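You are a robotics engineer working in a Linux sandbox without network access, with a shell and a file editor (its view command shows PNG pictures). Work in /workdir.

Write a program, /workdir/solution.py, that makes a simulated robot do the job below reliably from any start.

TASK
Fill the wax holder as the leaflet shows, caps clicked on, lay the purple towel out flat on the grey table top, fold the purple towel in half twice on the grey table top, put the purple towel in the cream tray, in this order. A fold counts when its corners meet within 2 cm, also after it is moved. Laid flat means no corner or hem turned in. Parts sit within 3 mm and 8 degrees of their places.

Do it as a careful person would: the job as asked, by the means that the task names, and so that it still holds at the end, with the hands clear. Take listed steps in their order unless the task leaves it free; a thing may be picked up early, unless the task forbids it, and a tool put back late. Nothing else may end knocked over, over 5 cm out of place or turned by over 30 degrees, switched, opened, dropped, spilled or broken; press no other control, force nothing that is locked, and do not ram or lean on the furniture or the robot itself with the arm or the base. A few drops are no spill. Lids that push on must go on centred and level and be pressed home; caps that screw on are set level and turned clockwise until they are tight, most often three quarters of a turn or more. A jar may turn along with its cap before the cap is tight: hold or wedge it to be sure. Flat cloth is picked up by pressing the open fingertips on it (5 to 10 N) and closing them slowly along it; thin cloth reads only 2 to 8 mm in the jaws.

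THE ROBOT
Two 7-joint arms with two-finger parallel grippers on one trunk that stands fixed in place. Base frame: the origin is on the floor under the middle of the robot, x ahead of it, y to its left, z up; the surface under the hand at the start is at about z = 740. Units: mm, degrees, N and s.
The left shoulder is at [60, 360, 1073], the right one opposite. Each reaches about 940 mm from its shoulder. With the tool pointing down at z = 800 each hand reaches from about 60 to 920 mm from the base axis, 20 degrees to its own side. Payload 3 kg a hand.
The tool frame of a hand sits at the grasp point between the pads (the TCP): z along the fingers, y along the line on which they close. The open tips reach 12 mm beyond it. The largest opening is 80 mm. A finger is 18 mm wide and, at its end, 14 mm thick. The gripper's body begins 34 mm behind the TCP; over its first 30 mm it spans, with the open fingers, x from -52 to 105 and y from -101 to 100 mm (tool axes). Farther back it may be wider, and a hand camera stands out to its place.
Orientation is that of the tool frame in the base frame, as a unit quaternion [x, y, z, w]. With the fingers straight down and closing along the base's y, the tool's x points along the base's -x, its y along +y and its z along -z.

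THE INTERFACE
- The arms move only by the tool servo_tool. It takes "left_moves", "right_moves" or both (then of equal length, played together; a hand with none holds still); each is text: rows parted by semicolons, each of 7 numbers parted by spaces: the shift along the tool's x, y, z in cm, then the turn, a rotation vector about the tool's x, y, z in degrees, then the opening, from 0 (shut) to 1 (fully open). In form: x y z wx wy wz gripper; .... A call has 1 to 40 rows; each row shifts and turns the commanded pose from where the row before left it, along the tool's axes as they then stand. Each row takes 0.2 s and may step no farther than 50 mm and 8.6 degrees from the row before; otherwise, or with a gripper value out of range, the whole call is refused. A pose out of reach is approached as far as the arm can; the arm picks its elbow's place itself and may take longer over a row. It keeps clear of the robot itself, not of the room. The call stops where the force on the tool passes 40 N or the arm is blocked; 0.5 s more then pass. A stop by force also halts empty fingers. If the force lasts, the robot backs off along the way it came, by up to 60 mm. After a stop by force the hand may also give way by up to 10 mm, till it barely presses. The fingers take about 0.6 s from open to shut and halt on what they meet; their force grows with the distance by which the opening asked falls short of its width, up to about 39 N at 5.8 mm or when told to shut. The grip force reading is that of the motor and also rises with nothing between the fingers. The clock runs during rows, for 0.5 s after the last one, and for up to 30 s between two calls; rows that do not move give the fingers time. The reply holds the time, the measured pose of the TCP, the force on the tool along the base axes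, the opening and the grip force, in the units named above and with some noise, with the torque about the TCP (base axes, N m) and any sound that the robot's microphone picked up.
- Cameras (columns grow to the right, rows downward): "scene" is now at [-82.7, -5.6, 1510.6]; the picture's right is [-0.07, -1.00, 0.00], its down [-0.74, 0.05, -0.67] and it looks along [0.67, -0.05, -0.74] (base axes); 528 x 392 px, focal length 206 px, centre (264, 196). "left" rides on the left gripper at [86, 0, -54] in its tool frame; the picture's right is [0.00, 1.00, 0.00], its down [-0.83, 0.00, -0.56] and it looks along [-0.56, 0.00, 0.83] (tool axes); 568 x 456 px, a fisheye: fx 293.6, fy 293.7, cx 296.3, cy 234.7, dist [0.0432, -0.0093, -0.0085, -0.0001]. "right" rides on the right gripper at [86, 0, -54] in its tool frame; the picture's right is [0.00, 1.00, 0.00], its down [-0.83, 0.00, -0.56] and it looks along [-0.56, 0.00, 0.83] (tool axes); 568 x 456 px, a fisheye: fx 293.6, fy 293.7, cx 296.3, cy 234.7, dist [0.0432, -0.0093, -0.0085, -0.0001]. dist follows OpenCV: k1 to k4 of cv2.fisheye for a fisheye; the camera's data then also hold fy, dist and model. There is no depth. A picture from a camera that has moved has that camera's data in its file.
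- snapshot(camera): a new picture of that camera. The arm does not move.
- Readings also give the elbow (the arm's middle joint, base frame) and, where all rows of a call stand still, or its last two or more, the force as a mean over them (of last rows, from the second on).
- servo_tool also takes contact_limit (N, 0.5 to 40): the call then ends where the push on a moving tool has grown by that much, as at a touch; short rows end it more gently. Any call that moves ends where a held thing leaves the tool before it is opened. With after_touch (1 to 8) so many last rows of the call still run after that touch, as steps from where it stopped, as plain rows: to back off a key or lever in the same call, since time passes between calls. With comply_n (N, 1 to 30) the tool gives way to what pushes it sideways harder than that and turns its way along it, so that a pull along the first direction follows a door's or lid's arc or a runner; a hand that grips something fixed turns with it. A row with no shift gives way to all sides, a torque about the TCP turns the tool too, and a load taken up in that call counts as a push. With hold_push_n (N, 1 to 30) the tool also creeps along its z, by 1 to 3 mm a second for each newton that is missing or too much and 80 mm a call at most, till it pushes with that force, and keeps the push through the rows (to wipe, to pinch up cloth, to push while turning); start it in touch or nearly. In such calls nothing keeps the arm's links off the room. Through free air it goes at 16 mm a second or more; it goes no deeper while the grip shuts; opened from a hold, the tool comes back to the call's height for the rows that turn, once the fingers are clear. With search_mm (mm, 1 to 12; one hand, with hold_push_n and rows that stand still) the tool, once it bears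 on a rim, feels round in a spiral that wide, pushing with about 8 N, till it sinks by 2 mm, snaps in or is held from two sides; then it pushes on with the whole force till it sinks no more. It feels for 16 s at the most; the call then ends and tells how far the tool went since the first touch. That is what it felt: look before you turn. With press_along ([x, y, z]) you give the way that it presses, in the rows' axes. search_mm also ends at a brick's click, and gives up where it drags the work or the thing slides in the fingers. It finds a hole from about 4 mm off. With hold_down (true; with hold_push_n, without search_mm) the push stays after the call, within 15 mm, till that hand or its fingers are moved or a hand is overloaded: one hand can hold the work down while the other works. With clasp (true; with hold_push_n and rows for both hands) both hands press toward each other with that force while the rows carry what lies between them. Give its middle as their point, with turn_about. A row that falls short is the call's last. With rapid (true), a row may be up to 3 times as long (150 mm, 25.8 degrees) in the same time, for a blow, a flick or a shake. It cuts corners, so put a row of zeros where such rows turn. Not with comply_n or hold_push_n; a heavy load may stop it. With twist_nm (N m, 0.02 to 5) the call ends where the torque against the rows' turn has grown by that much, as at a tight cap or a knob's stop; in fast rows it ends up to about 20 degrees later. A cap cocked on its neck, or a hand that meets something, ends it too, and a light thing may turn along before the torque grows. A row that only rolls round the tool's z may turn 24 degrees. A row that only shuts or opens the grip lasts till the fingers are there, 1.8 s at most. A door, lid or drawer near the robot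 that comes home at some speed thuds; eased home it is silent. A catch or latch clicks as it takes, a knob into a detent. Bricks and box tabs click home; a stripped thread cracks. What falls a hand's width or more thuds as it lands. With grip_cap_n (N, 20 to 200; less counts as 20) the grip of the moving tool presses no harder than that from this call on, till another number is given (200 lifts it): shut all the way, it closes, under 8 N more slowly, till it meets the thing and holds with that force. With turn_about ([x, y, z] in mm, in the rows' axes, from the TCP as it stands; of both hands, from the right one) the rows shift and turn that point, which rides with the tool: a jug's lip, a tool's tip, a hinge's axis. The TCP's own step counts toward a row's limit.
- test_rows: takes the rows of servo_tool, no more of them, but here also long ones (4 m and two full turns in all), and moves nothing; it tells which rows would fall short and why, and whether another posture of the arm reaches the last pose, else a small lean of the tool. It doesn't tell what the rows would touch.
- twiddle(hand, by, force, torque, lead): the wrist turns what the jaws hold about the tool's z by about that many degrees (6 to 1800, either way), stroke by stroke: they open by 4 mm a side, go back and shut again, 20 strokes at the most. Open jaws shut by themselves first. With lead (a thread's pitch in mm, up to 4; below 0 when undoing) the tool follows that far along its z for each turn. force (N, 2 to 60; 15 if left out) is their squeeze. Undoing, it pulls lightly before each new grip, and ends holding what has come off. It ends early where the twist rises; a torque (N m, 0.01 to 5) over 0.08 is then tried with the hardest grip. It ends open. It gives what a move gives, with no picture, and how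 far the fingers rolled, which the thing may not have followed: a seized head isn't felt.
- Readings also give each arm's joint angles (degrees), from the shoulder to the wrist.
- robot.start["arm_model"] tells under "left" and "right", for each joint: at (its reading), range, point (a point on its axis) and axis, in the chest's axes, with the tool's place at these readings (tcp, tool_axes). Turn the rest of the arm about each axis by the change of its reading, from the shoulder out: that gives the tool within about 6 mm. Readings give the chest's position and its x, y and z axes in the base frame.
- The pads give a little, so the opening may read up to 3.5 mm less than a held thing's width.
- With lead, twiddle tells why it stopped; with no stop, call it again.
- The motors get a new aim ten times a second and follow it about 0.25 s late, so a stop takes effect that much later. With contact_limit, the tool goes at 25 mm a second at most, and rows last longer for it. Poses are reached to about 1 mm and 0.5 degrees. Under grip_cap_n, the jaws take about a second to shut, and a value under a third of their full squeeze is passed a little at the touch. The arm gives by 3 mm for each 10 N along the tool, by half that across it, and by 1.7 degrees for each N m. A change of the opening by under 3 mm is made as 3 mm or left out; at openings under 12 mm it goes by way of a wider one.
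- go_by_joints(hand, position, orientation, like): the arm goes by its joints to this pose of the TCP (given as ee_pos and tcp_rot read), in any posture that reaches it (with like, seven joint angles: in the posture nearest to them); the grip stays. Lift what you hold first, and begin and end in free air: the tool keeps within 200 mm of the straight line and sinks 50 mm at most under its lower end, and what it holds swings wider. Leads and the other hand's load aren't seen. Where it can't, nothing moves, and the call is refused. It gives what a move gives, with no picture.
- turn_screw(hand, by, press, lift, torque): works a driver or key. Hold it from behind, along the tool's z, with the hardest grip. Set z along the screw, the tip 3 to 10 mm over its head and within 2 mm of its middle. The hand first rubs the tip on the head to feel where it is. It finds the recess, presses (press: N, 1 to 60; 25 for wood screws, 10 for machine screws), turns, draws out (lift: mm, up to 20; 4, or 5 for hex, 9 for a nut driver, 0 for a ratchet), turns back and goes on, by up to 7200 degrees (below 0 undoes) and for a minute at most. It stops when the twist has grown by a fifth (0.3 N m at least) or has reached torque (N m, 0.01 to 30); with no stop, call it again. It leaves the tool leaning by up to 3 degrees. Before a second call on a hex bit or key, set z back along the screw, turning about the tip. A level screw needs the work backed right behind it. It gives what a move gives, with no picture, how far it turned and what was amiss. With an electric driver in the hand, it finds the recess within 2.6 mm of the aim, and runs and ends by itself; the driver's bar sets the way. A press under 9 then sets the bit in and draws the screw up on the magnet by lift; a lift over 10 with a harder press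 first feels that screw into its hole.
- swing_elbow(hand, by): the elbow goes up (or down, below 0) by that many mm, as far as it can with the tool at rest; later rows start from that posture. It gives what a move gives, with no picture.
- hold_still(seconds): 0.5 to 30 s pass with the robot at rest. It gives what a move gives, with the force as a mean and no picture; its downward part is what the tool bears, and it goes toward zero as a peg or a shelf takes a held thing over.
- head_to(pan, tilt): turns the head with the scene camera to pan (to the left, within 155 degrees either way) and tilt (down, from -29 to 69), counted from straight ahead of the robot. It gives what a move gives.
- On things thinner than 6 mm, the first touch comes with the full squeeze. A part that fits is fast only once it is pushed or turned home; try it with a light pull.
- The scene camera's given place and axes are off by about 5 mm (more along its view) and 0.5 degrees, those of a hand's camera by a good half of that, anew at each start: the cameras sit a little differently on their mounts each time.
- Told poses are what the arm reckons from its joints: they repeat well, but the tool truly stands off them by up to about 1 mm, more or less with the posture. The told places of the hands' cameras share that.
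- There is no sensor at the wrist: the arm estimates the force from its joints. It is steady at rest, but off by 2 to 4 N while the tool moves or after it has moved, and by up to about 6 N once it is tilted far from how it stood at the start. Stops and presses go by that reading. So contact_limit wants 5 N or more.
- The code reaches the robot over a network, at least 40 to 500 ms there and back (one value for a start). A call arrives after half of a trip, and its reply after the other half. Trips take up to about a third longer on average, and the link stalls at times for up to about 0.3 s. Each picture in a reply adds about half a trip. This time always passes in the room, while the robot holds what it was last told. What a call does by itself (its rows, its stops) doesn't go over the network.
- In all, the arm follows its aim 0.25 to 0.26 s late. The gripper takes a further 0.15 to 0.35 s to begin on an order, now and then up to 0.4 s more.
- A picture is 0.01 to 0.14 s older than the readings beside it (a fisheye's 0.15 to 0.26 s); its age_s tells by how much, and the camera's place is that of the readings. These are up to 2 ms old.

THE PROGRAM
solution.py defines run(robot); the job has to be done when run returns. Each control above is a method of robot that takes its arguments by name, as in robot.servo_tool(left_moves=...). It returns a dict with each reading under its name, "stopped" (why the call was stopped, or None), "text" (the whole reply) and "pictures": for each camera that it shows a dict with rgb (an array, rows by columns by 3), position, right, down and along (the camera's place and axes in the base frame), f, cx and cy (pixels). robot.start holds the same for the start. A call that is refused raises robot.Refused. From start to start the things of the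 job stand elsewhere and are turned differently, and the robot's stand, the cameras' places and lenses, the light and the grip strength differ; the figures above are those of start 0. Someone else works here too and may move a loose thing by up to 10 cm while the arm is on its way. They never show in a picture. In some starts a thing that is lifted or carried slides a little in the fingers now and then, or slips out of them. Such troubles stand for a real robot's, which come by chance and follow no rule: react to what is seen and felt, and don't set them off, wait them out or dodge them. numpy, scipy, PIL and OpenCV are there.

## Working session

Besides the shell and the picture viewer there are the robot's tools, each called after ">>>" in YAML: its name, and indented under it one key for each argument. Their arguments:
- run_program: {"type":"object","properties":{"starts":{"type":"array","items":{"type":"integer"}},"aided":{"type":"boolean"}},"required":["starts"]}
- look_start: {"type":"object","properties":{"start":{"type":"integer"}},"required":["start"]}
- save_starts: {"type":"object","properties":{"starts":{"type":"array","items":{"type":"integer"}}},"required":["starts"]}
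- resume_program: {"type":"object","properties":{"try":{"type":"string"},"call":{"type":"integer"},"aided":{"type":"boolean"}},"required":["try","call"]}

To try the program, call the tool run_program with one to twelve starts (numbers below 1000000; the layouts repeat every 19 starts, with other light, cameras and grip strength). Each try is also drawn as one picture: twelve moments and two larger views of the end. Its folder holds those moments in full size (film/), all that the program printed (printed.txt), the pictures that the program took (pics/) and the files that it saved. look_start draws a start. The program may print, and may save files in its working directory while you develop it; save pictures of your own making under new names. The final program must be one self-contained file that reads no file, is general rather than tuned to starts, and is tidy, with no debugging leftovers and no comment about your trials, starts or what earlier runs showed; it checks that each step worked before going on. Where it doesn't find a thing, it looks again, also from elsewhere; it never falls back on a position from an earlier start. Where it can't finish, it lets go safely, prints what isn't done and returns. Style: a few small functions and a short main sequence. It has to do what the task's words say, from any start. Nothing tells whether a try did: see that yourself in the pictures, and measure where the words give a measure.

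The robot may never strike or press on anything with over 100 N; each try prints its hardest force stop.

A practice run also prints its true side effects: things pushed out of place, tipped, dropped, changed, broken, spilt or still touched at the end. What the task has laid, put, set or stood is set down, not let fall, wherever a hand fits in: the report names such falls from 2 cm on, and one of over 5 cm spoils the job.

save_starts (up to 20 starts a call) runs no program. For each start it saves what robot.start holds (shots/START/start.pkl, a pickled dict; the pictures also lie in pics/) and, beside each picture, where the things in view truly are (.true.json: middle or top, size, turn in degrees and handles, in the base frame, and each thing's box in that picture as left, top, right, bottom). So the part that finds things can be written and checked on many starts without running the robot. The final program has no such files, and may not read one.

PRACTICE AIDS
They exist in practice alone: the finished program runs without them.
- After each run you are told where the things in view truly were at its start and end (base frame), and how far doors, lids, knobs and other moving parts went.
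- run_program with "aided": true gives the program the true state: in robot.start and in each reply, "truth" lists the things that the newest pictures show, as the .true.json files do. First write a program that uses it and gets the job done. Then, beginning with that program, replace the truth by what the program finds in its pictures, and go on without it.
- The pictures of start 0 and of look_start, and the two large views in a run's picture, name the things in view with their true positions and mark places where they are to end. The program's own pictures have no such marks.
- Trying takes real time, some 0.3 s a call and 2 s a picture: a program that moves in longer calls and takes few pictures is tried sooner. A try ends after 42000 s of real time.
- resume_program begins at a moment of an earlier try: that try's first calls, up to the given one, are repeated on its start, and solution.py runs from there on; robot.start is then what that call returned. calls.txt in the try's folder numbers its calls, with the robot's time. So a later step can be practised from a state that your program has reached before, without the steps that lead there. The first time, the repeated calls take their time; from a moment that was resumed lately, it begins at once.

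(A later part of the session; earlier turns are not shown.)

>>> resume_program:
  try: "049_start171"
  call: 517
  aided: true

```text
start 171: the program ran to its end; ended at 1124 s after 99 calls; force stops 0; side effects: none; picture: runs/087_start171/film.png
truly, at the start (base frame, mm): wooden holder middle [481.0, 319.0, 757.0], turned -90.0 degrees; yellow wax cartridge middle [759.0, 122.0, 800.0], turned 152.0 degrees; pink wax cartridge middle [592.0, 348.0, 800.0], turned -95.0 degrees; green oil bottle middle [751.0, 357.0, 788.0], turned -103.0 degrees; blue talc shaker middle [667.0, 192.0, 780.0], turned 85.0 degrees; cartridge cap middle [614.0, 282.0, 753.0], turned -4.0 degrees; cartridge cap middle [600.0, 142.0, 753.0], turned -19.0 degrees; talc cap middle [625.0, 460.0, 748.0], turned -159.0 degrees; purple towel middle [575.0, -109.0, 766.0], its own corners [[517.0, -181.0, 743.0], [609.0, -105.0, 742.0], [653.0, 21.0, 756.0], [438.0, -98.0, 744.0]], 27% lying open; grey table top top [760.0, -50.0, 740.0], turned -90.0 degrees; cream tray inside top [565.0, -385.0, 744.0], turned -90.0 degrees; cream tray middle [565.0, -385.0, 754.0], turned -90.0 degrees; waxing leaflet middle [933.0, 91.0, 873.0], turned -82.0 degrees
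truly, at the end (base frame, mm): wooden holder middle [481.0, 319.0, 757.0], turned -90.0 degrees; yellow wax cartridge middle [514.0, 355.0, 806.0], turned 90.0 degrees; pink wax cartridge middle [514.0, 283.0, 806.0], turned -90.0 degrees; green oil bottle middle [454.0, 354.0, 794.0], turned -59.0 degrees; blue talc shaker middle [456.0, 282.0, 786.0], turned -179.0 degrees; cartridge cap middle [514.0, 355.0, 859.0], turned 90.0 degrees; cartridge cap middle [514.0, 283.0, 859.0], turned -90.0 degrees; talc cap middle [456.0, 282.0, 825.0], turned -33.0 degrees; purple towel middle [570.0, -14.0, 752.0], its own corners [[647.0, 78.0, 748.0], [640.0, 89.0, 752.0], [625.0, 91.0, 761.0], [632.0, 75.0, 743.0]], 26% lying open; grey table top top [760.0, -50.0, 740.0], turned -90.0 degrees; cream tray inside top [565.0, -385.0, 744.0], turned -90.0 degrees; waxing leaflet middle [933.0, 91.0, 873.0], turned -82.0 degrees
F2 w[6.5, 14.3] pre far[11,0] near[10,5] | L252 seen[10,2] mid[9,-2] end[-39,-27] moved[0,0] | ib,it,ot [[9,-2],[10,4],[-10,-6]] max 22
F2 ib,it,ot [[9,-3],[10,3],[-10,-5]] max 22 z [3,8,14,21] [199,149,204,152] [614,7] 4 d009
 w 13.5
moved ib,it,ot [[12,9],[6,19],[-7,17]] max 20 z [3,8,12,21] [205,139,204,149] [572,-13] 3 d014
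 w 13.0
moved ib,it,ot [[15,7],[10,15],[-4,17]] max 21 z [3,7,12,21] [207,138,207,149] [572,-10] 1 d019
 w 12.7
moved ib,it,ot [[15,3],[8,14],[-7,16]] max 26 z [3,8,12,21] [206,139,209,150] [570,-14] 1 d024
```

```bash
cd /workdir && ls && wc -l src/*.py && cat src/a_core.py src/b_things.py
```

```text
bak
dev
pics
runs
shots
solution.py
src
start0
  247 src/a_core.py
  122 src/b_things.py
  267 src/c_vision.py
  129 src/d_plan.py
  472 src/e_holder.py
   91 src/f_sight.py
  300 src/f_towel.py
  211 src/f_wfold.py
   30 src/g_main.py
 1869 total
"""Fill the wax holder, then lay the towel flat, fold it twice and put it in the tray.

Lengths are in mm and angles in degrees, in the robot's base frame.
"""
from collections import namedtuple
from contextlib import contextmanager
from functools import lru_cache
from itertools import product

import cv2
import numpy as np
from scipy import ndimage
from scipy.spatial import cKDTree
from scipy.spatial.transform import Rotation

TABLE = 740.0
TABLE_SIZE = np.array([730.0, 1380.0])
ABOVE_PARTS = 884.0
HIGH = 1060.0  # the fingers clear all that stands on the table
UP = np.array([0.0, 0.0, 1.0])
DOWN = Rotation.from_quat([0, 1, 0, 0])
SIDE = {"left": 1, "right": -1}
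OTHER = {"left": "right", "right": "left"}
SHOULDER = {hand: np.array([60.0, 360.0 * side, 1073.0]) for hand, side in SIDE.items()}
PLAIN_POSTURE = [0, 0, 0, 130, 0, 55, 0]
WRIST_RADIUS = 78.0
LEAST_REACH = 222.0  # from the shoulder to the wrist, with the elbow all but fully bent


class Failed(Exception):
    """A step that could not be done."""


class Surprise(Exception):
    """Something is not as it was last seen; a fresh look may put it right."""


@contextmanager
def looking_again():
    """Give up the steps in hand at a surprise, and say why."""
    try:
        yield
    except Surprise as surprise:
        print("looking again:", surprise)


# ---------------------------------------------------------------- geometry

def about(axis, angle):
    return Rotation.from_euler(axis, angle, degrees=True)


def facing(yaw=0.0, tilt=0.0, roll=0.0):
    """Fingers down and turned by yaw; tilt swings them away from the camera, roll to the tool's y."""
    return about("z", yaw) * DOWN * about("y", -tilt) * about("x", -roll)


def unit(v):
    return np.asarray(v, float) / (np.linalg.norm(v) + 1e-12)


def at(xy, z):
    return np.array([xy[0], xy[1], z], float)


def heading(v):
    return np.degrees(np.arctan2(v[1], v[0]))


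def wrap(angle, period=360.0):
    return (angle + period / 2) % period - period / 2


class Pose(namedtuple("Pose", "pos rot")):
    """A frame: where its origin is and how it is turned."""

    def __mul__(self, other):
        return Pose(self.apply(other.pos), self.rot * other.rot)

    def apply(self, points):
        return self.pos + np.asarray(points, float) @ self.rot.as_matrix().T

    def inv(self):
        return Pose(-self.rot.inv().apply(self.pos), self.rot.inv())

    def raised(self, by):
        return Pose(self.pos + by * UP, self.rot)

    def near(self, other, distance, angle):
        return (np.linalg.norm(self.pos - other.pos) < distance
                and np.degrees((self.rot.inv() * other.rot).magnitude()) < angle)

    def tilt(self):
        return np.degrees(np.arccos(np.clip(self.rot.apply(UP)[2], -1, 1)))


def standing(x, y, yaw=0.0, z=TABLE):
    return Pose(np.array([x, y, z], float), about("z", yaw))


def lying(pose):
    return bool(45 < pose.tilt() < 135)


def nudge(change):
    """The frame for a shift in mm and a turn in degrees."""
    return Pose(np.array(change[:3], float), Rotation.from_rotvec(change[3:], degrees=True))


def lean_and_yaw(hand, pos, rot):
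    """Split an orientation into a lean and the yaw that lies within the wrist's range."""
    axis = rot.apply(UP)
    lean = np.cross(-UP, axis)
    lean *= np.arctan2(np.linalg.norm(lean), -axis[2]) / (np.linalg.norm(lean) + 1e-12)
    yaw = heading((Rotation.from_rotvec(-lean) * rot).apply([-1, 0, 0]))
    middle = heading(pos - SHOULDER[hand]) - 45 * SIDE[hand]
    return lean, middle + wrap(yaw - middle)


# ---------------------------------------------------------------- arms

Way = namedtuple("Way", "pos rot opening", defaults=(None, None, None))


def wrist_of(hand, tool):
    """Where the wrist is for a pose of the tool, counted from the shoulder."""
    axis, offset = tool.rot.apply(UP), tool.pos - SHOULDER[hand]
    return offset - 207 * axis - 88 * unit(np.cross(axis, np.cross(UP, offset)))


def uncramped(hand, way):
    """A way, shifted away from the shoulder if the elbow can't bend enough for it."""
    wrist = wrist_of(hand, way)
    short = np.sqrt(max(0, LEAST_REACH ** 2 - wrist[2] ** 2)) - np.linalg.norm(wrist[:2])
    return way._replace(pos=way.pos + max(0, short) * unit(at(wrist, 0)))


def path(hand, start, ways, step, turn, least_rows=1):
    """Poses, one for each row, that lead from the start through the ways."""
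    poses = [start]
    for way in ways:
        last = poses[-1]
        way = Way(*(old if new is None else new for old, new in zip(last, way)))
        lean, yaw = lean_and_yaw(hand, last.pos, last.rot)
        to_lean, to_yaw = lean_and_yaw(hand, way.pos, way.rot)
        angle = abs(to_yaw - yaw) + np.degrees(np.linalg.norm(to_lean - lean))
        rows = int(np.ceil(max(np.linalg.norm(way.pos - last.pos) / step, angle / turn, least_rows)))
        for s in np.arange(1, rows + 1) / rows:
            rot = Rotation.from_rotvec(lean + s * (to_lean - lean)) * facing(yaw + s * (to_yaw - yaw))
            poses.append(Way(last.pos + s * (way.pos - last.pos), rot, way.opening))
    return poses[1:]


class Rig:
    """The robot, with its latest readings and the corrections for its hand cameras."""

    def __init__(self, robot):
        self.robot = robot
        self.now = robot.start
        self.opening = {hand: self.width(hand) for hand in SIDE}
        self.mount = {hand: np.zeros(6) for hand in SIDE}

    def pos(self, hand):
        return np.array(self.now[hand + "_ee_pos"], float)

    def rot(self, hand):
        return Rotation.from_quat(self.now[hand + "_tcp_rot"])

    def width(self, hand):
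        return self.now[hand + "_grip_width"]

    def holds(self, hand):
        """Whether the jaws were told to shut and have something between them."""
        return self.opening[hand] == 0 and 0.8 < self.width(hand) < 50

    def tool(self, hand):
        return Pose(self.pos(hand), self.rot(hand))

    def heard(self, sound):
        return any(line.startswith("heard") and sound in line for line in self.now["text"].splitlines())

    def wait(self, seconds):
        self.now = self.robot.hold_still(seconds=seconds)

    def look(self, hand):
        self.wait(0.5)
        picture = self.robot.snapshot(camera=hand)["pictures"][hand]
        return View(picture, self.tool(hand), self.width(hand), self.mount[hand])

    def paths(self, ways, step, turn):
        """For each hand the poses that lead through its ways; the hands arrive at each way together."""
        poses = {hand: [Way(*self.tool(hand), self.opening[hand])] for hand in ways}
        for stops in zip(*ways.values()):
            rows = max(len(path(hand, poses[hand][-1], [stop], step, turn)) for hand, stop in zip(ways, stops))
            for hand, stop in zip(ways, stops):
                poses[hand] += path(hand, poses[hand][-1], [stop], step, turn, rows)
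        return {hand: [uncramped(hand, pose) for pose in poses[hand][1:]] for hand in ways}

    def rows(self, hand, poses):
        pos, rot, rows = self.pos(hand), self.rot(hand), []
        for pose in poses:
            shift = rot.inv().apply(pose.pos - pos) / 10
            turn = (rot.inv() * pose.rot).as_rotvec(degrees=True)
            rows.append(" ".join("%.4f" % v for v in (*shift, *turn, np.clip(pose.opening / 80, 0, 1))))
            pos, rot = pose.pos, pose.rot
        return "; ".join(rows)

    def move(self, ways, step=34, turn=8, **limits):
        """Play the ways of one or both hands; tell whether all of them were reached."""
        goals = self.paths(ways, step, turn)
        for first in range(0, max(map(len, goals.values())), 40):
            part = {hand: poses[first:first + 40] for hand, poses in goals.items()}
            self.now = self.robot.servo_tool(
                **{hand + "_moves": self.rows(hand, part[hand]) for hand in part}, **limits)
            self.opening.update({hand: part[hand][-1].opening for hand in part})
            if self.now["stopped"] or not all(self.tool(hand).near(part[hand][-1], 8, 4) for hand in part):
                return False
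        return True

    def stay(self, hands, opening=None, rows=1, **limits):
        """Rows that stand still, to work the jaws or to press."""
        for hand in hands:
            self.opening[hand] = self.opening[hand] if opening is None else opening
        self.now = self.robot.servo_tool(**{
            hand + "_moves": "; ".join(["0 0 0 0 0 0 %.4f" % min(self.opening[hand] / 80, 1)] * rows)
            for hand in hands}, **limits)
        return not self.now["stopped"]

    def can(self, hand, ways):
        """Whether the arm could follow the ways from its present posture."""
        rows = self.rows(hand, self.paths({hand: ways}, 400, 90)[hand])
        try:
            return "fall short" not in self.robot.test_rows(**{hand + "_moves": rows})["text"]
        except self.robot.Refused:
            return False

    def wound(self, hand, allowed=30):
        """Whether the elbow has wandered far from its plain posture, or the wrist has turned over."""
        joints = self.now[hand + "_joint angles"]
        return abs(joints[2]) > allowed or abs(joints[4]) > 100

    def unwind(self, hand):
        try:
            self.now = self.robot.go_by_joints(hand=hand, position=self.pos(hand).tolist(), like=PLAIN_POSTURE,
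                                               orientation=self.rot(hand).as_quat().tolist())
        except self.robot.Refused:
            pass


# ---------------------------------------------------------------- things

def box(length, width, x=0.0, y=0.0):
    return np.array([[1, 1], [-1, 1], [-1, -1], [1, -1]]) * [length / 2, width / 2] + [x, y]


def disc(diameter, x=0.0, y=0.0):
    angles = np.radians(np.arange(0, 360, 11.25))
    return np.c_[np.cos(angles), np.sin(angles)] * diameter / 2 + [x, y]


def between(start, end, spacing):
    count = int(np.ceil(np.linalg.norm(end - start) / spacing))
    return start + (np.arange(count)[:, None] + 0.5) / count * (end - start)


class Solid:
    """A convex body of one colour, drawn between an outline at its foot and one at its top."""

    def __init__(self, colour, outline, foot, top, taper=(1, 1), lean=0):
        self.colour, self.outline, self.foot, self.top, self.taper = colour, outline, foot, top, taper
        count, middle = len(outline), outline.mean(0)
        low = np.c_[outline, [foot] * count]
        high = np.c_[middle + (outline - middle) * taper + [lean, 0], [top] * count]
        walls = np.cross(np.roll(low, -1, 0) - low, high - low)
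        self.normals = np.r_[walls / np.linalg.norm(walls, axis=1)[:, None], [-UP, UP]]
        self.offsets = (self.normals * np.r_[low, low[:1], high[:1]]).sum(1)
        self.corners = np.r_[low, high]
        edges = [edge for i in range(count) for edge in (
            (low[i - 1], low[i], (i - 1) % count, count), (high[i - 1], high[i], (i - 1) % count, count + 1),
            (low[i], high[i], (i - 1) % count, i))]
        spacing = max(4, np.ptp(outline) / 50)
        marks = [(point, a, b) for start, end, a, b in edges for point in between(start, end, spacing)]
        self.marks = np.array([mark[0] for mark in marks])
        self.faces = np.array([mark[1:] for mark in marks])

    def shifted(self, by):
        return Solid(self.colour, self.outline + by[:2], self.foot + by[2], self.top + by[2], self.taper)

    def depth(self, points):
        """How far the points lie inside."""
        return (self.offsets - points @ self.normals.T).min(-1)

    def blocks(self, eye, points):
        """Whether the body stands between the eye and each point."""
        rate = (points - eye) @ self.normals.T
        share = (self.offsets - 0.3 - self.normals @ eye) / np.where(abs(rate) < 1e-9, 1e-9, rate)
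        return np.where(rate < 0, share, 0).max(1) < np.where(rate > 0, share, 1).min(1).clip(max=1)


class Kind:
    """A sort of thing: its solids, the heights to grip it at and the other ways it may lie."""

    def __init__(self, name, solids, grips=(), falls=()):
        self.name, self.solids, self.grips = name, solids, grips
        self.hollow, self.in_shade = name.endswith("cap"), self
        self.height = max(solid.top for solid in solids)
        self.round = len(solids[0].outline) > 4
        self.spins = range(0, 360, 15 if self.round else 180)
        self.skin = thinned(np.concatenate([np.r_[s.corners, s.marks, faces_of(s)] for s in solids]))
        self.middle = self.height / 2 * UP
        self.rests = [standing(0, 0)] + [self.resting(rot) for rot in falls]

    def resting(self, rot):
        return Pose(at(-rot.apply(self.solids[0].corners.mean(0)), TABLE - rot.apply(self.skin)[:, 2].min()), rot)


def faces_of(solid):
    """Points spread over the walls of a solid."""
    low, high = np.split(solid.corners, 2)
    rings = [low + s * (high - low) for s in np.linspace(0, 1, int((solid.top - solid.foot) / 14) + 2)]
    return np.concatenate([between(ring[i - 1], ring[i], 14) for ring in rings for i in range(len(ring))])


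def thinned(points):
    return points[np.sort(np.unique(np.round(points / 7), axis=0, return_index=True)[1])]


def cartridge(colour):
    solids = [Solid(colour, box(43.4, 22.6), 0.3, 100), Solid("white", box(39.5, 18), 100, 114),
              Solid(colour, box(34, 11), 114, 120, (1, 0.6))]
    return Kind(colour + " cartridge", solids, (93, 99), (ON_FACE, ON_SIDE))


ON_FACE, ON_SIDE, UPSIDE_DOWN = about("x", 90), about("y", 90), about("x", 180)
HOLES = [box(46.4, 25.4, -36, 32), box(46.4, 25.4, 36, 32), disc(36.4, -36, -26), disc(46.4, 36, -26)]
HOLDER = Kind("holder", [Solid("wood", box(148, 124), 0, 34)] + [Solid("dark", hole, 33, 34) for hole in HOLES])
YELLOW, PINK = cartridge("yellow"), cartridge("pink")
TALC = Kind("talc shaker", [Solid("blue", disc(44), 1.5, 70), Solid("white", disc(37.5), 70, 81)], (60, 66, 83), (ON_FACE,))
OIL = Kind("oil bottle", [Solid("green", disc(33.5), 1.5, 64), Solid(None, disc(33.5), 64, 80, (0.5, 0.5)),
                          Solid("green", disc(20), 80, 96)], (92,), (ON_FACE,))
TALC_CAP = Kind("talc cap", [Solid("blue", disc(44), 0, 16.5)], (14,), (ON_FACE,))
CAP = Kind("cartridge cap", [Solid("white", box(44, 23), 0, 26)], (16, 19), (ON_FACE, ON_SIDE))
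CAP.in_shade = Kind("cartridge cap", [Solid("shaded", box(44, 23), 0, 26)])
CAP.rim = Kind("rim", [Solid("rim", box(42.5, 21.5), 0, 26)])
CAP.rim.rests = [CAP.resting(UPSIDE_DOWN)]
TALC_CAP.rim = Kind("rim", [Solid("rim", disc(42.5), 0, 16.5)])
TRAY = Kind("tray", [Solid("white", box(275, 235), 0, 28)])
LEAFLET = Kind("leaflet", [Solid("white", box(193, 420), 0, 265, (0.02, 1), 54)])

# The leaflet's steps: each part with its place in the holder's frame.
STEPS = [(YELLOW, (-36, 32, 6)), (PINK, (36, 32, 6)), (TALC, (36, -26, 6)), (OIL, (-36, -26, 6)),
         (TALC_CAP, (36, -26, 76)), (CAP, (-36, 32, 106)), (CAP, (36, 32, 106))]

# The hand as boxes (lowest corner, highest corner) in the tool frame: palm, back, camera, wrist.
BODY = np.array([[[-22, -102, -112], [22, 102, -34]], [[-52, -18, -86], [0, 18, -44]],
                 [[0, -22, -100], [106, 22, -37]], [[-55, -90, -230], [55, 90, -104]]], float)


def fingers(opening):
    half = opening / 2
    one = np.array([[[-9, half, -6], [9, half + 14, 12]], [[-11, half + 4, -34], [11, half + 27, -6]]])
    return np.concatenate([one, np.sort(one * [1, -1, 1], axis=1)])


def block(low, high):
    return Solid(None, box(*(high - low)[:2], *(high + low)[:2] / 2), low[2], high[2])


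HAND = Kind("hand", [block(low - 8, high + 8) for low, high in BODY])
```

```bash
cd /workdir && cat src/f_wfold.py src/g_main.py
```

```text
# ---------------------------------------------------------------- folding

# How to fold: the pinch (from the hem, from the sides, opening, lean and push), the arc and where it ends.
# The hands stop short by what their jaws have gathered: the full length less the length that is drawn taut.
# The first fold ends a little aside, since in the second the inner layer has the shorter way round.
Fold = namedtuple("Fold", "layers inside inset opening rise end_height end_lean length aside size")
FIRST_FOLD = Fold(1, 15, 30, 50, 105, 772, 0, 427, -13, (298, 207))
SECOND_FOLD = Fold(2, 44, 28, 56, 55, 792, 0, 318, 0, (207, 149))
LAYER, PRESSED_LAYER = 5.0, 3.5


def hem_poses(corners, ahead, offset, inset, z, lean):
    """The poses of both hands at the left and right corner of a hem; lean points the fingers ahead."""
    turn = about("z", heading(ahead))
    return {hand: Pose(at(corner, z) + turn.apply([offset[0], offset[1] - side * inset, 0]),
                       turn * about("y", -lean) * facing(-90 * side))
            for (hand, side), corner in zip(SIDE.items(), corners)}


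def corners_below(bench, layers):
    """The towel's corners, each as the hand on its side sees it."""
    left, right = (corners_in(towel_outline([bench.rig.look(hand)], bench.towel, layers * LAYER)) for hand in SIDE)
    return np.array([left[0], right[1], right[2], left[3]])


def astride(pin, inward, opening, layers):
    """The way that has the inner fingertip at a place on the folded towel and the outer one on the table beside it."""
    lean = Rotation.from_rotvec(np.arcsin(layers * PRESSED_LAYER / (max(opening, 34) + 14)) * np.cross(inward, UP))
    tip = at(pin.pos, pin.pos[2] + layers * PRESSED_LAYER)
    return Way(tip + lean.apply(12 * UP - max(opening, 16) / 2 * inward), lean * pin.rot, opening)


def scoop(rig, pins, inward, opening, layers):
    """Pin the towel with one finger and gather its edge with the other; tell whether all hands hold all layers."""
    def stances(openings, lift=0):
        return {hand: [astride(pin.raised(lift), inward, one, layers) for one in openings] for hand, pin in pins.items()}

    if not rig.move(stances([opening], 25)):
        raise Surprise("the towel's edge can't be reached")
    rig.move(stances([opening]), step=5, contact_limit=10)
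    rig.stay(pins, rows=4, hold_push_n=9)
    pins = {hand: pins[hand].raised(rig.pos(hand)[2] - way.pos[2]) for hand, (way,) in stances([opening]).items()}
    rig.move(stances([*range(opening - 4, 19, -4), 0]), hold_push_n=9)
    rig.stay(pins, 0)
    return min(map(rig.width, pins)) > 2 + 1.8 * layers


def take_hem(bench, outline, how):
    """Take the near hem at both ends, with all of its layers; return the towel's corners and the hands' poses."""
    rig = bench.rig
    for attempt in range(4):
        corners, opening = corners_in(outline), how.opening + 4 * attempt
        ahead = ahead_of(corners)
        rig.move({hand: [Way(*tool, opening)] for hand, tool in hem_poses(corners[:2], ahead, (15, 0), how.inset, 880, 0).items()})
        near = corners_below(bench, how.layers)[:2]
        tools = hem_poses(near, ahead, (how.inside, 0), how.inset, TABLE, 0)
        if np.allclose(near, corners[:2], atol=15):
            if how.layers == 1:
                if pinch(bench, {hand: Pose(at(tool.pos, PINCH_LEVEL), tool.rot) for hand, tool in tools.items()}, opening, 7):
                    return corners, tools
            elif scoop(rig, tools, at(ahead, 0), opening, how.layers):
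                return corners, {hand: Pose(rig.pos(hand), tool.rot) for hand, tool in tools.items()}
            else:
                release(bench, list(SIDE), opening)
        outline = overlook(bench, how.layers * LAYER)
    raise Surprise("the towel's hem can't be taken")


def swing_over(bench, starts, far_corners, how, arc):
    """Carry the hem along a part of an arc to the far corners, given in shares of its length and its height."""
    ahead = unit(far_corners[0] - far_corners[1])[::-1] * [1, -1]
    short = [0.9 * (how.length - (corner - starts[hand].pos[:2]) @ ahead) - SIDE[hand] * how.aside / 3
             for hand, corner in zip(SIDE, far_corners)]
    ends = hem_poses(far_corners - np.outer(short, ahead), ahead, (0, how.aside), how.inset, how.end_height, how.end_lean)
    ways = {hand: [] for hand in SIDE}
    for hand, (share, height) in product(SIDE, arc):
        start, end = starts[hand], ends[hand]
        pos = start.pos + share * (end.pos - start.pos) + height * how.rise * UP
        turn = Rotation.from_rotvec(share * (end.rot * start.rot.inv()).as_rotvec())
        ways[hand].append(Way(*leaning(hand, pos, turn * start.rot)))
    if not carry(bench, ways, step=20):
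        raise Surprise("the hem can't be carried over")


def lay_hem(bench, hands, onward):
    """Press the held edge down and open the jaws, the trailing finger at rest on the towel, for it to fall flat."""
    rig = bench.rig
    rig.stay(hands, rows=5, hold_push_n=6)
    stops = [(opening, 0) for opening in (26, 37, 48, 59, 70, 70, 70, 70)] + [(70, 90)]
    rig.move({hand: [Way(rig.pos(hand) + at((opening - rig.width(hand)) / 2 * onward, lift), opening=opening)
                     for opening, lift in stops] for hand in hands}, step=15)


def is_folded(outline, how):
    """Whether an outline has the size that a true fold leaves, and is about as full."""
    sides = np.sort(sides_of(corners_in(outline)))
    return area_of(outline) > 0.46 / how.layers and np.allclose(sides, sorted(how.size * 2), atol=14)


def fold(bench, outline, how):
    """Fold the near hem onto the far one; return the new outline."""
    rig = bench.rig
    corners, tools = take_hem(bench, outline, how)
    ahead, (far, y) = ahead_of(corners), corners[2:].mean(0)
    back = max(30, far - min(745, far_limit(bench, y) + 35)) * ahead
    starts = {hand: Pose(at(tool.pos[:2] - back, 776), tool.rot) for hand, tool in tools.items()}
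    carry(bench, {hand: [Way(*leaning(hand, *start))] for hand, start in starts.items()})
    starts = {hand: Pose(rig.pos(hand), start.rot) for hand, start in starts.items()}
    expected = corners - back
    swing_over(bench, starts, expected[:1:-1], how, [(0.15, 0.55), (0.35, 1), (0.62, 0.85)])
    seen = corners_below(bench, how.layers)
    if not np.allclose(seen[2:], expected[2:], atol=35):
        raise Surprise("the towel's far hem has moved")
    swing_over(bench, starts, seen[:1:-1], how, [(0.88, 0.12), (1, 0)])
    lay_hem(bench, SIDE, ahead)
    bench.towel = seen[2:].mean(0) - ahead * how.size[1] / 2
    outline = overlook(bench, 2 * how.layers * LAYER)
    if not is_folded(outline, how):
        raise Surprise("the fold's corners don't meet")
    return outline


def spin(bench, outline):
    """Press on the folded towel with the open right hand and turn it, its open edge to the left; return its outline."""
    corners, (x, y) = corners_in(outline), bench.place
    start = Pose(at(corners.mean(0), PINCH_LEVEL + 7), facing(heading(ahead_of(corners))))
    right, left = lane_of(bench)
    roomy = np.array([x + 170, max(y, right + 187)])
    bench.towel = np.array([max(roomy[0], min(590, far_limit(bench, y) - 135)), min(roomy[1], left - 215)])
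    bench.use("right")
    slide(bench, {"right": start}, {"right": [Way(roomy, start.rot), Way(roomy, facing(108)), Way(bench.towel, facing(95))]})
    bench.park("right")
    outline = overlook(bench, 2 * LAYER)
    if not np.allclose(sides_of(corners_in(outline)), FIRST_FOLD.size[::-1] * 2, atol=25):
        raise Surprise("the folded towel did not turn")
    return outline


def press_corner(bench, outline):
    """Stroke the uppermost corner, which the pinch leaves bent up, down on the others."""
    corners = corners_in(outline)
    ways = [Way(*leaning("left", *hem_poses(corners[:1:-1], ahead_of(corners), (-back, 0), 16, z, 0)["left"]), 0)
            for back, z in ((65, 810), (60, 780), (20, 775), (20, 766), (20, 860))]
    if bench.rig.move({"left": ways[:1]}) and bench.rig.move({"left": ways[1:-1]}, step=10):
        bench.rig.stay(["left"], rows=4, hold_push_n=8)
    bench.rig.move({"left": ways[-1:]}, step=15)


def draw_flat(bench):
    """Open the right hand with its outer finger at rest, so that the inner one draws the gathered edge flat."""
    rig = bench.rig
    rig.stay(["right"], rows=4, hold_push_n=5)
    ways = [Way(rig.tool("right").apply([0, -by, 0]), opening=min(80, 20 + 2 * by)) for by in range(2, 37, 2)]
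    rig.move({"right": ways}, hold_push_n=5)
    rig.move({"right": [Way(rig.pos("right") + 90 * UP)]}, step=15)


def gather(bench, outline):
    """Take the folded towel by its open edge with the right hand; tell whether all layers are held."""
    rig, corners = bench.rig, corners_in(outline)
    turn = about("z", heading(ahead_of(corners)))
    rig.move({"right": [Way(at(corners[3], 895) + turn.apply([-48, -36, 0]), turn * DOWN, 80)]})
    corner = corners_in(towel_outline([rig.look("right")], bench.towel, 3 * LAYER))[3]
    if not np.allclose(corner, corners[3], atol=15):
        return False
    if scoop(rig, {"right": Pose(at(corner, TABLE) + turn.apply([-48, -76, 0]), turn * DOWN)}, -turn.apply(ACROSS), 80, 4):
        return True
    rig.move({"right": [Way(rig.pos("right") + 8 * UP, turn * DOWN)]})
    draw_flat(bench)


def lay_in_tray(bench):
    """Lift the gathered towel, turn it lengthwise to the tray and trail it in."""
    frame, start = bench.tray * standing(0, 0, 90 if bench.tray.pos[0] > 520 else -90, 0), bench.rig.pos("right")
    lift = [Way(at(start - inward * ACROSS, z)) for inward, z in ((5, 805), (60, 905), (120, 990))]
    lay = [Way(*leaning("right", at(frame.apply([25, 95 - inward, 0]), z), frame.rot * DOWN))
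           for inward, z in ((170, 990), (170, 905), (110, 850), (50, 805), (0, 776))]
    carry(bench, {"right": lift + lay}, turn=6)
    draw_flat(bench)
    bench.towel = bench.tray.pos[:2]


def put_in_tray(bench, outline):
    press_corner(bench, outline)
    find_tray(bench)
    for _ in range(3):
        if gather(bench, outline):
            lay_in_tray(bench)
        view = bench.look_from(Pose(at(bench.towel + [60, 0], 980), facing(0, -20)))
        outline = towel_outline([view], bench.towel, 4 * LAYER)
        bench.towel = outline.mean(0)
        if not is_folded(outline, SECOND_FOLD):
            raise Surprise("the towel has come unfolded")
        if TRAY.solids[0].depth(bench.tray.inv().apply(np.insert(outline, 2, TABLE + 10, axis=1))).min() > -3:
            return
    raise Surprise("the towel is not in the tray")


def put_towel_away(bench):
    bench.towel = bench.cloth[:, :2].mean(0)
    bench.cloth = bench.cloth[:0]
    bench.place = towel_place(bench)
    for _ in range(3):
        with looking_again():
            outline = fold(bench, lay_flat(bench), FIRST_FOLD)
            outline = fold(bench, spin(bench, outline), SECOND_FOLD)
            return put_in_tray(bench, outline)
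        lay_down(bench)
    raise Failed("the towel is not folded and in the tray")


# ---------------------------------------------------------------- the job

def leave(bench):
    """Put down what is still held and take both hands clear."""
    with looking_again():
        if bench.hold:
            bench.use(bench.hold.hand)
            for spot in free_spots(bench, bench.hold.part, bench.hand)[:1]:
                set_on_table(bench, Pose(at(spot, TABLE), bench.tool().rot))
        lay_down(bench)
        for hand in SIDE:
            bench.park(hand)


def run(robot):
    bench = Bench(Rig(robot))
    to_do = ["fill the wax holder", "lay out and fold the towel and put it in the tray"]
    try:
        survey(bench, calibrate=True)
        calibrate_right(bench)
        find_tray(bench)
        fill_holder(bench)
        del to_do[0]
        put_towel_away(bench)
        print("done")
    except (Failed, Surprise) as trouble:
        print("%s; not done: %s" % (trouble, "; ".join(to_do)))
    leave(bench)
```

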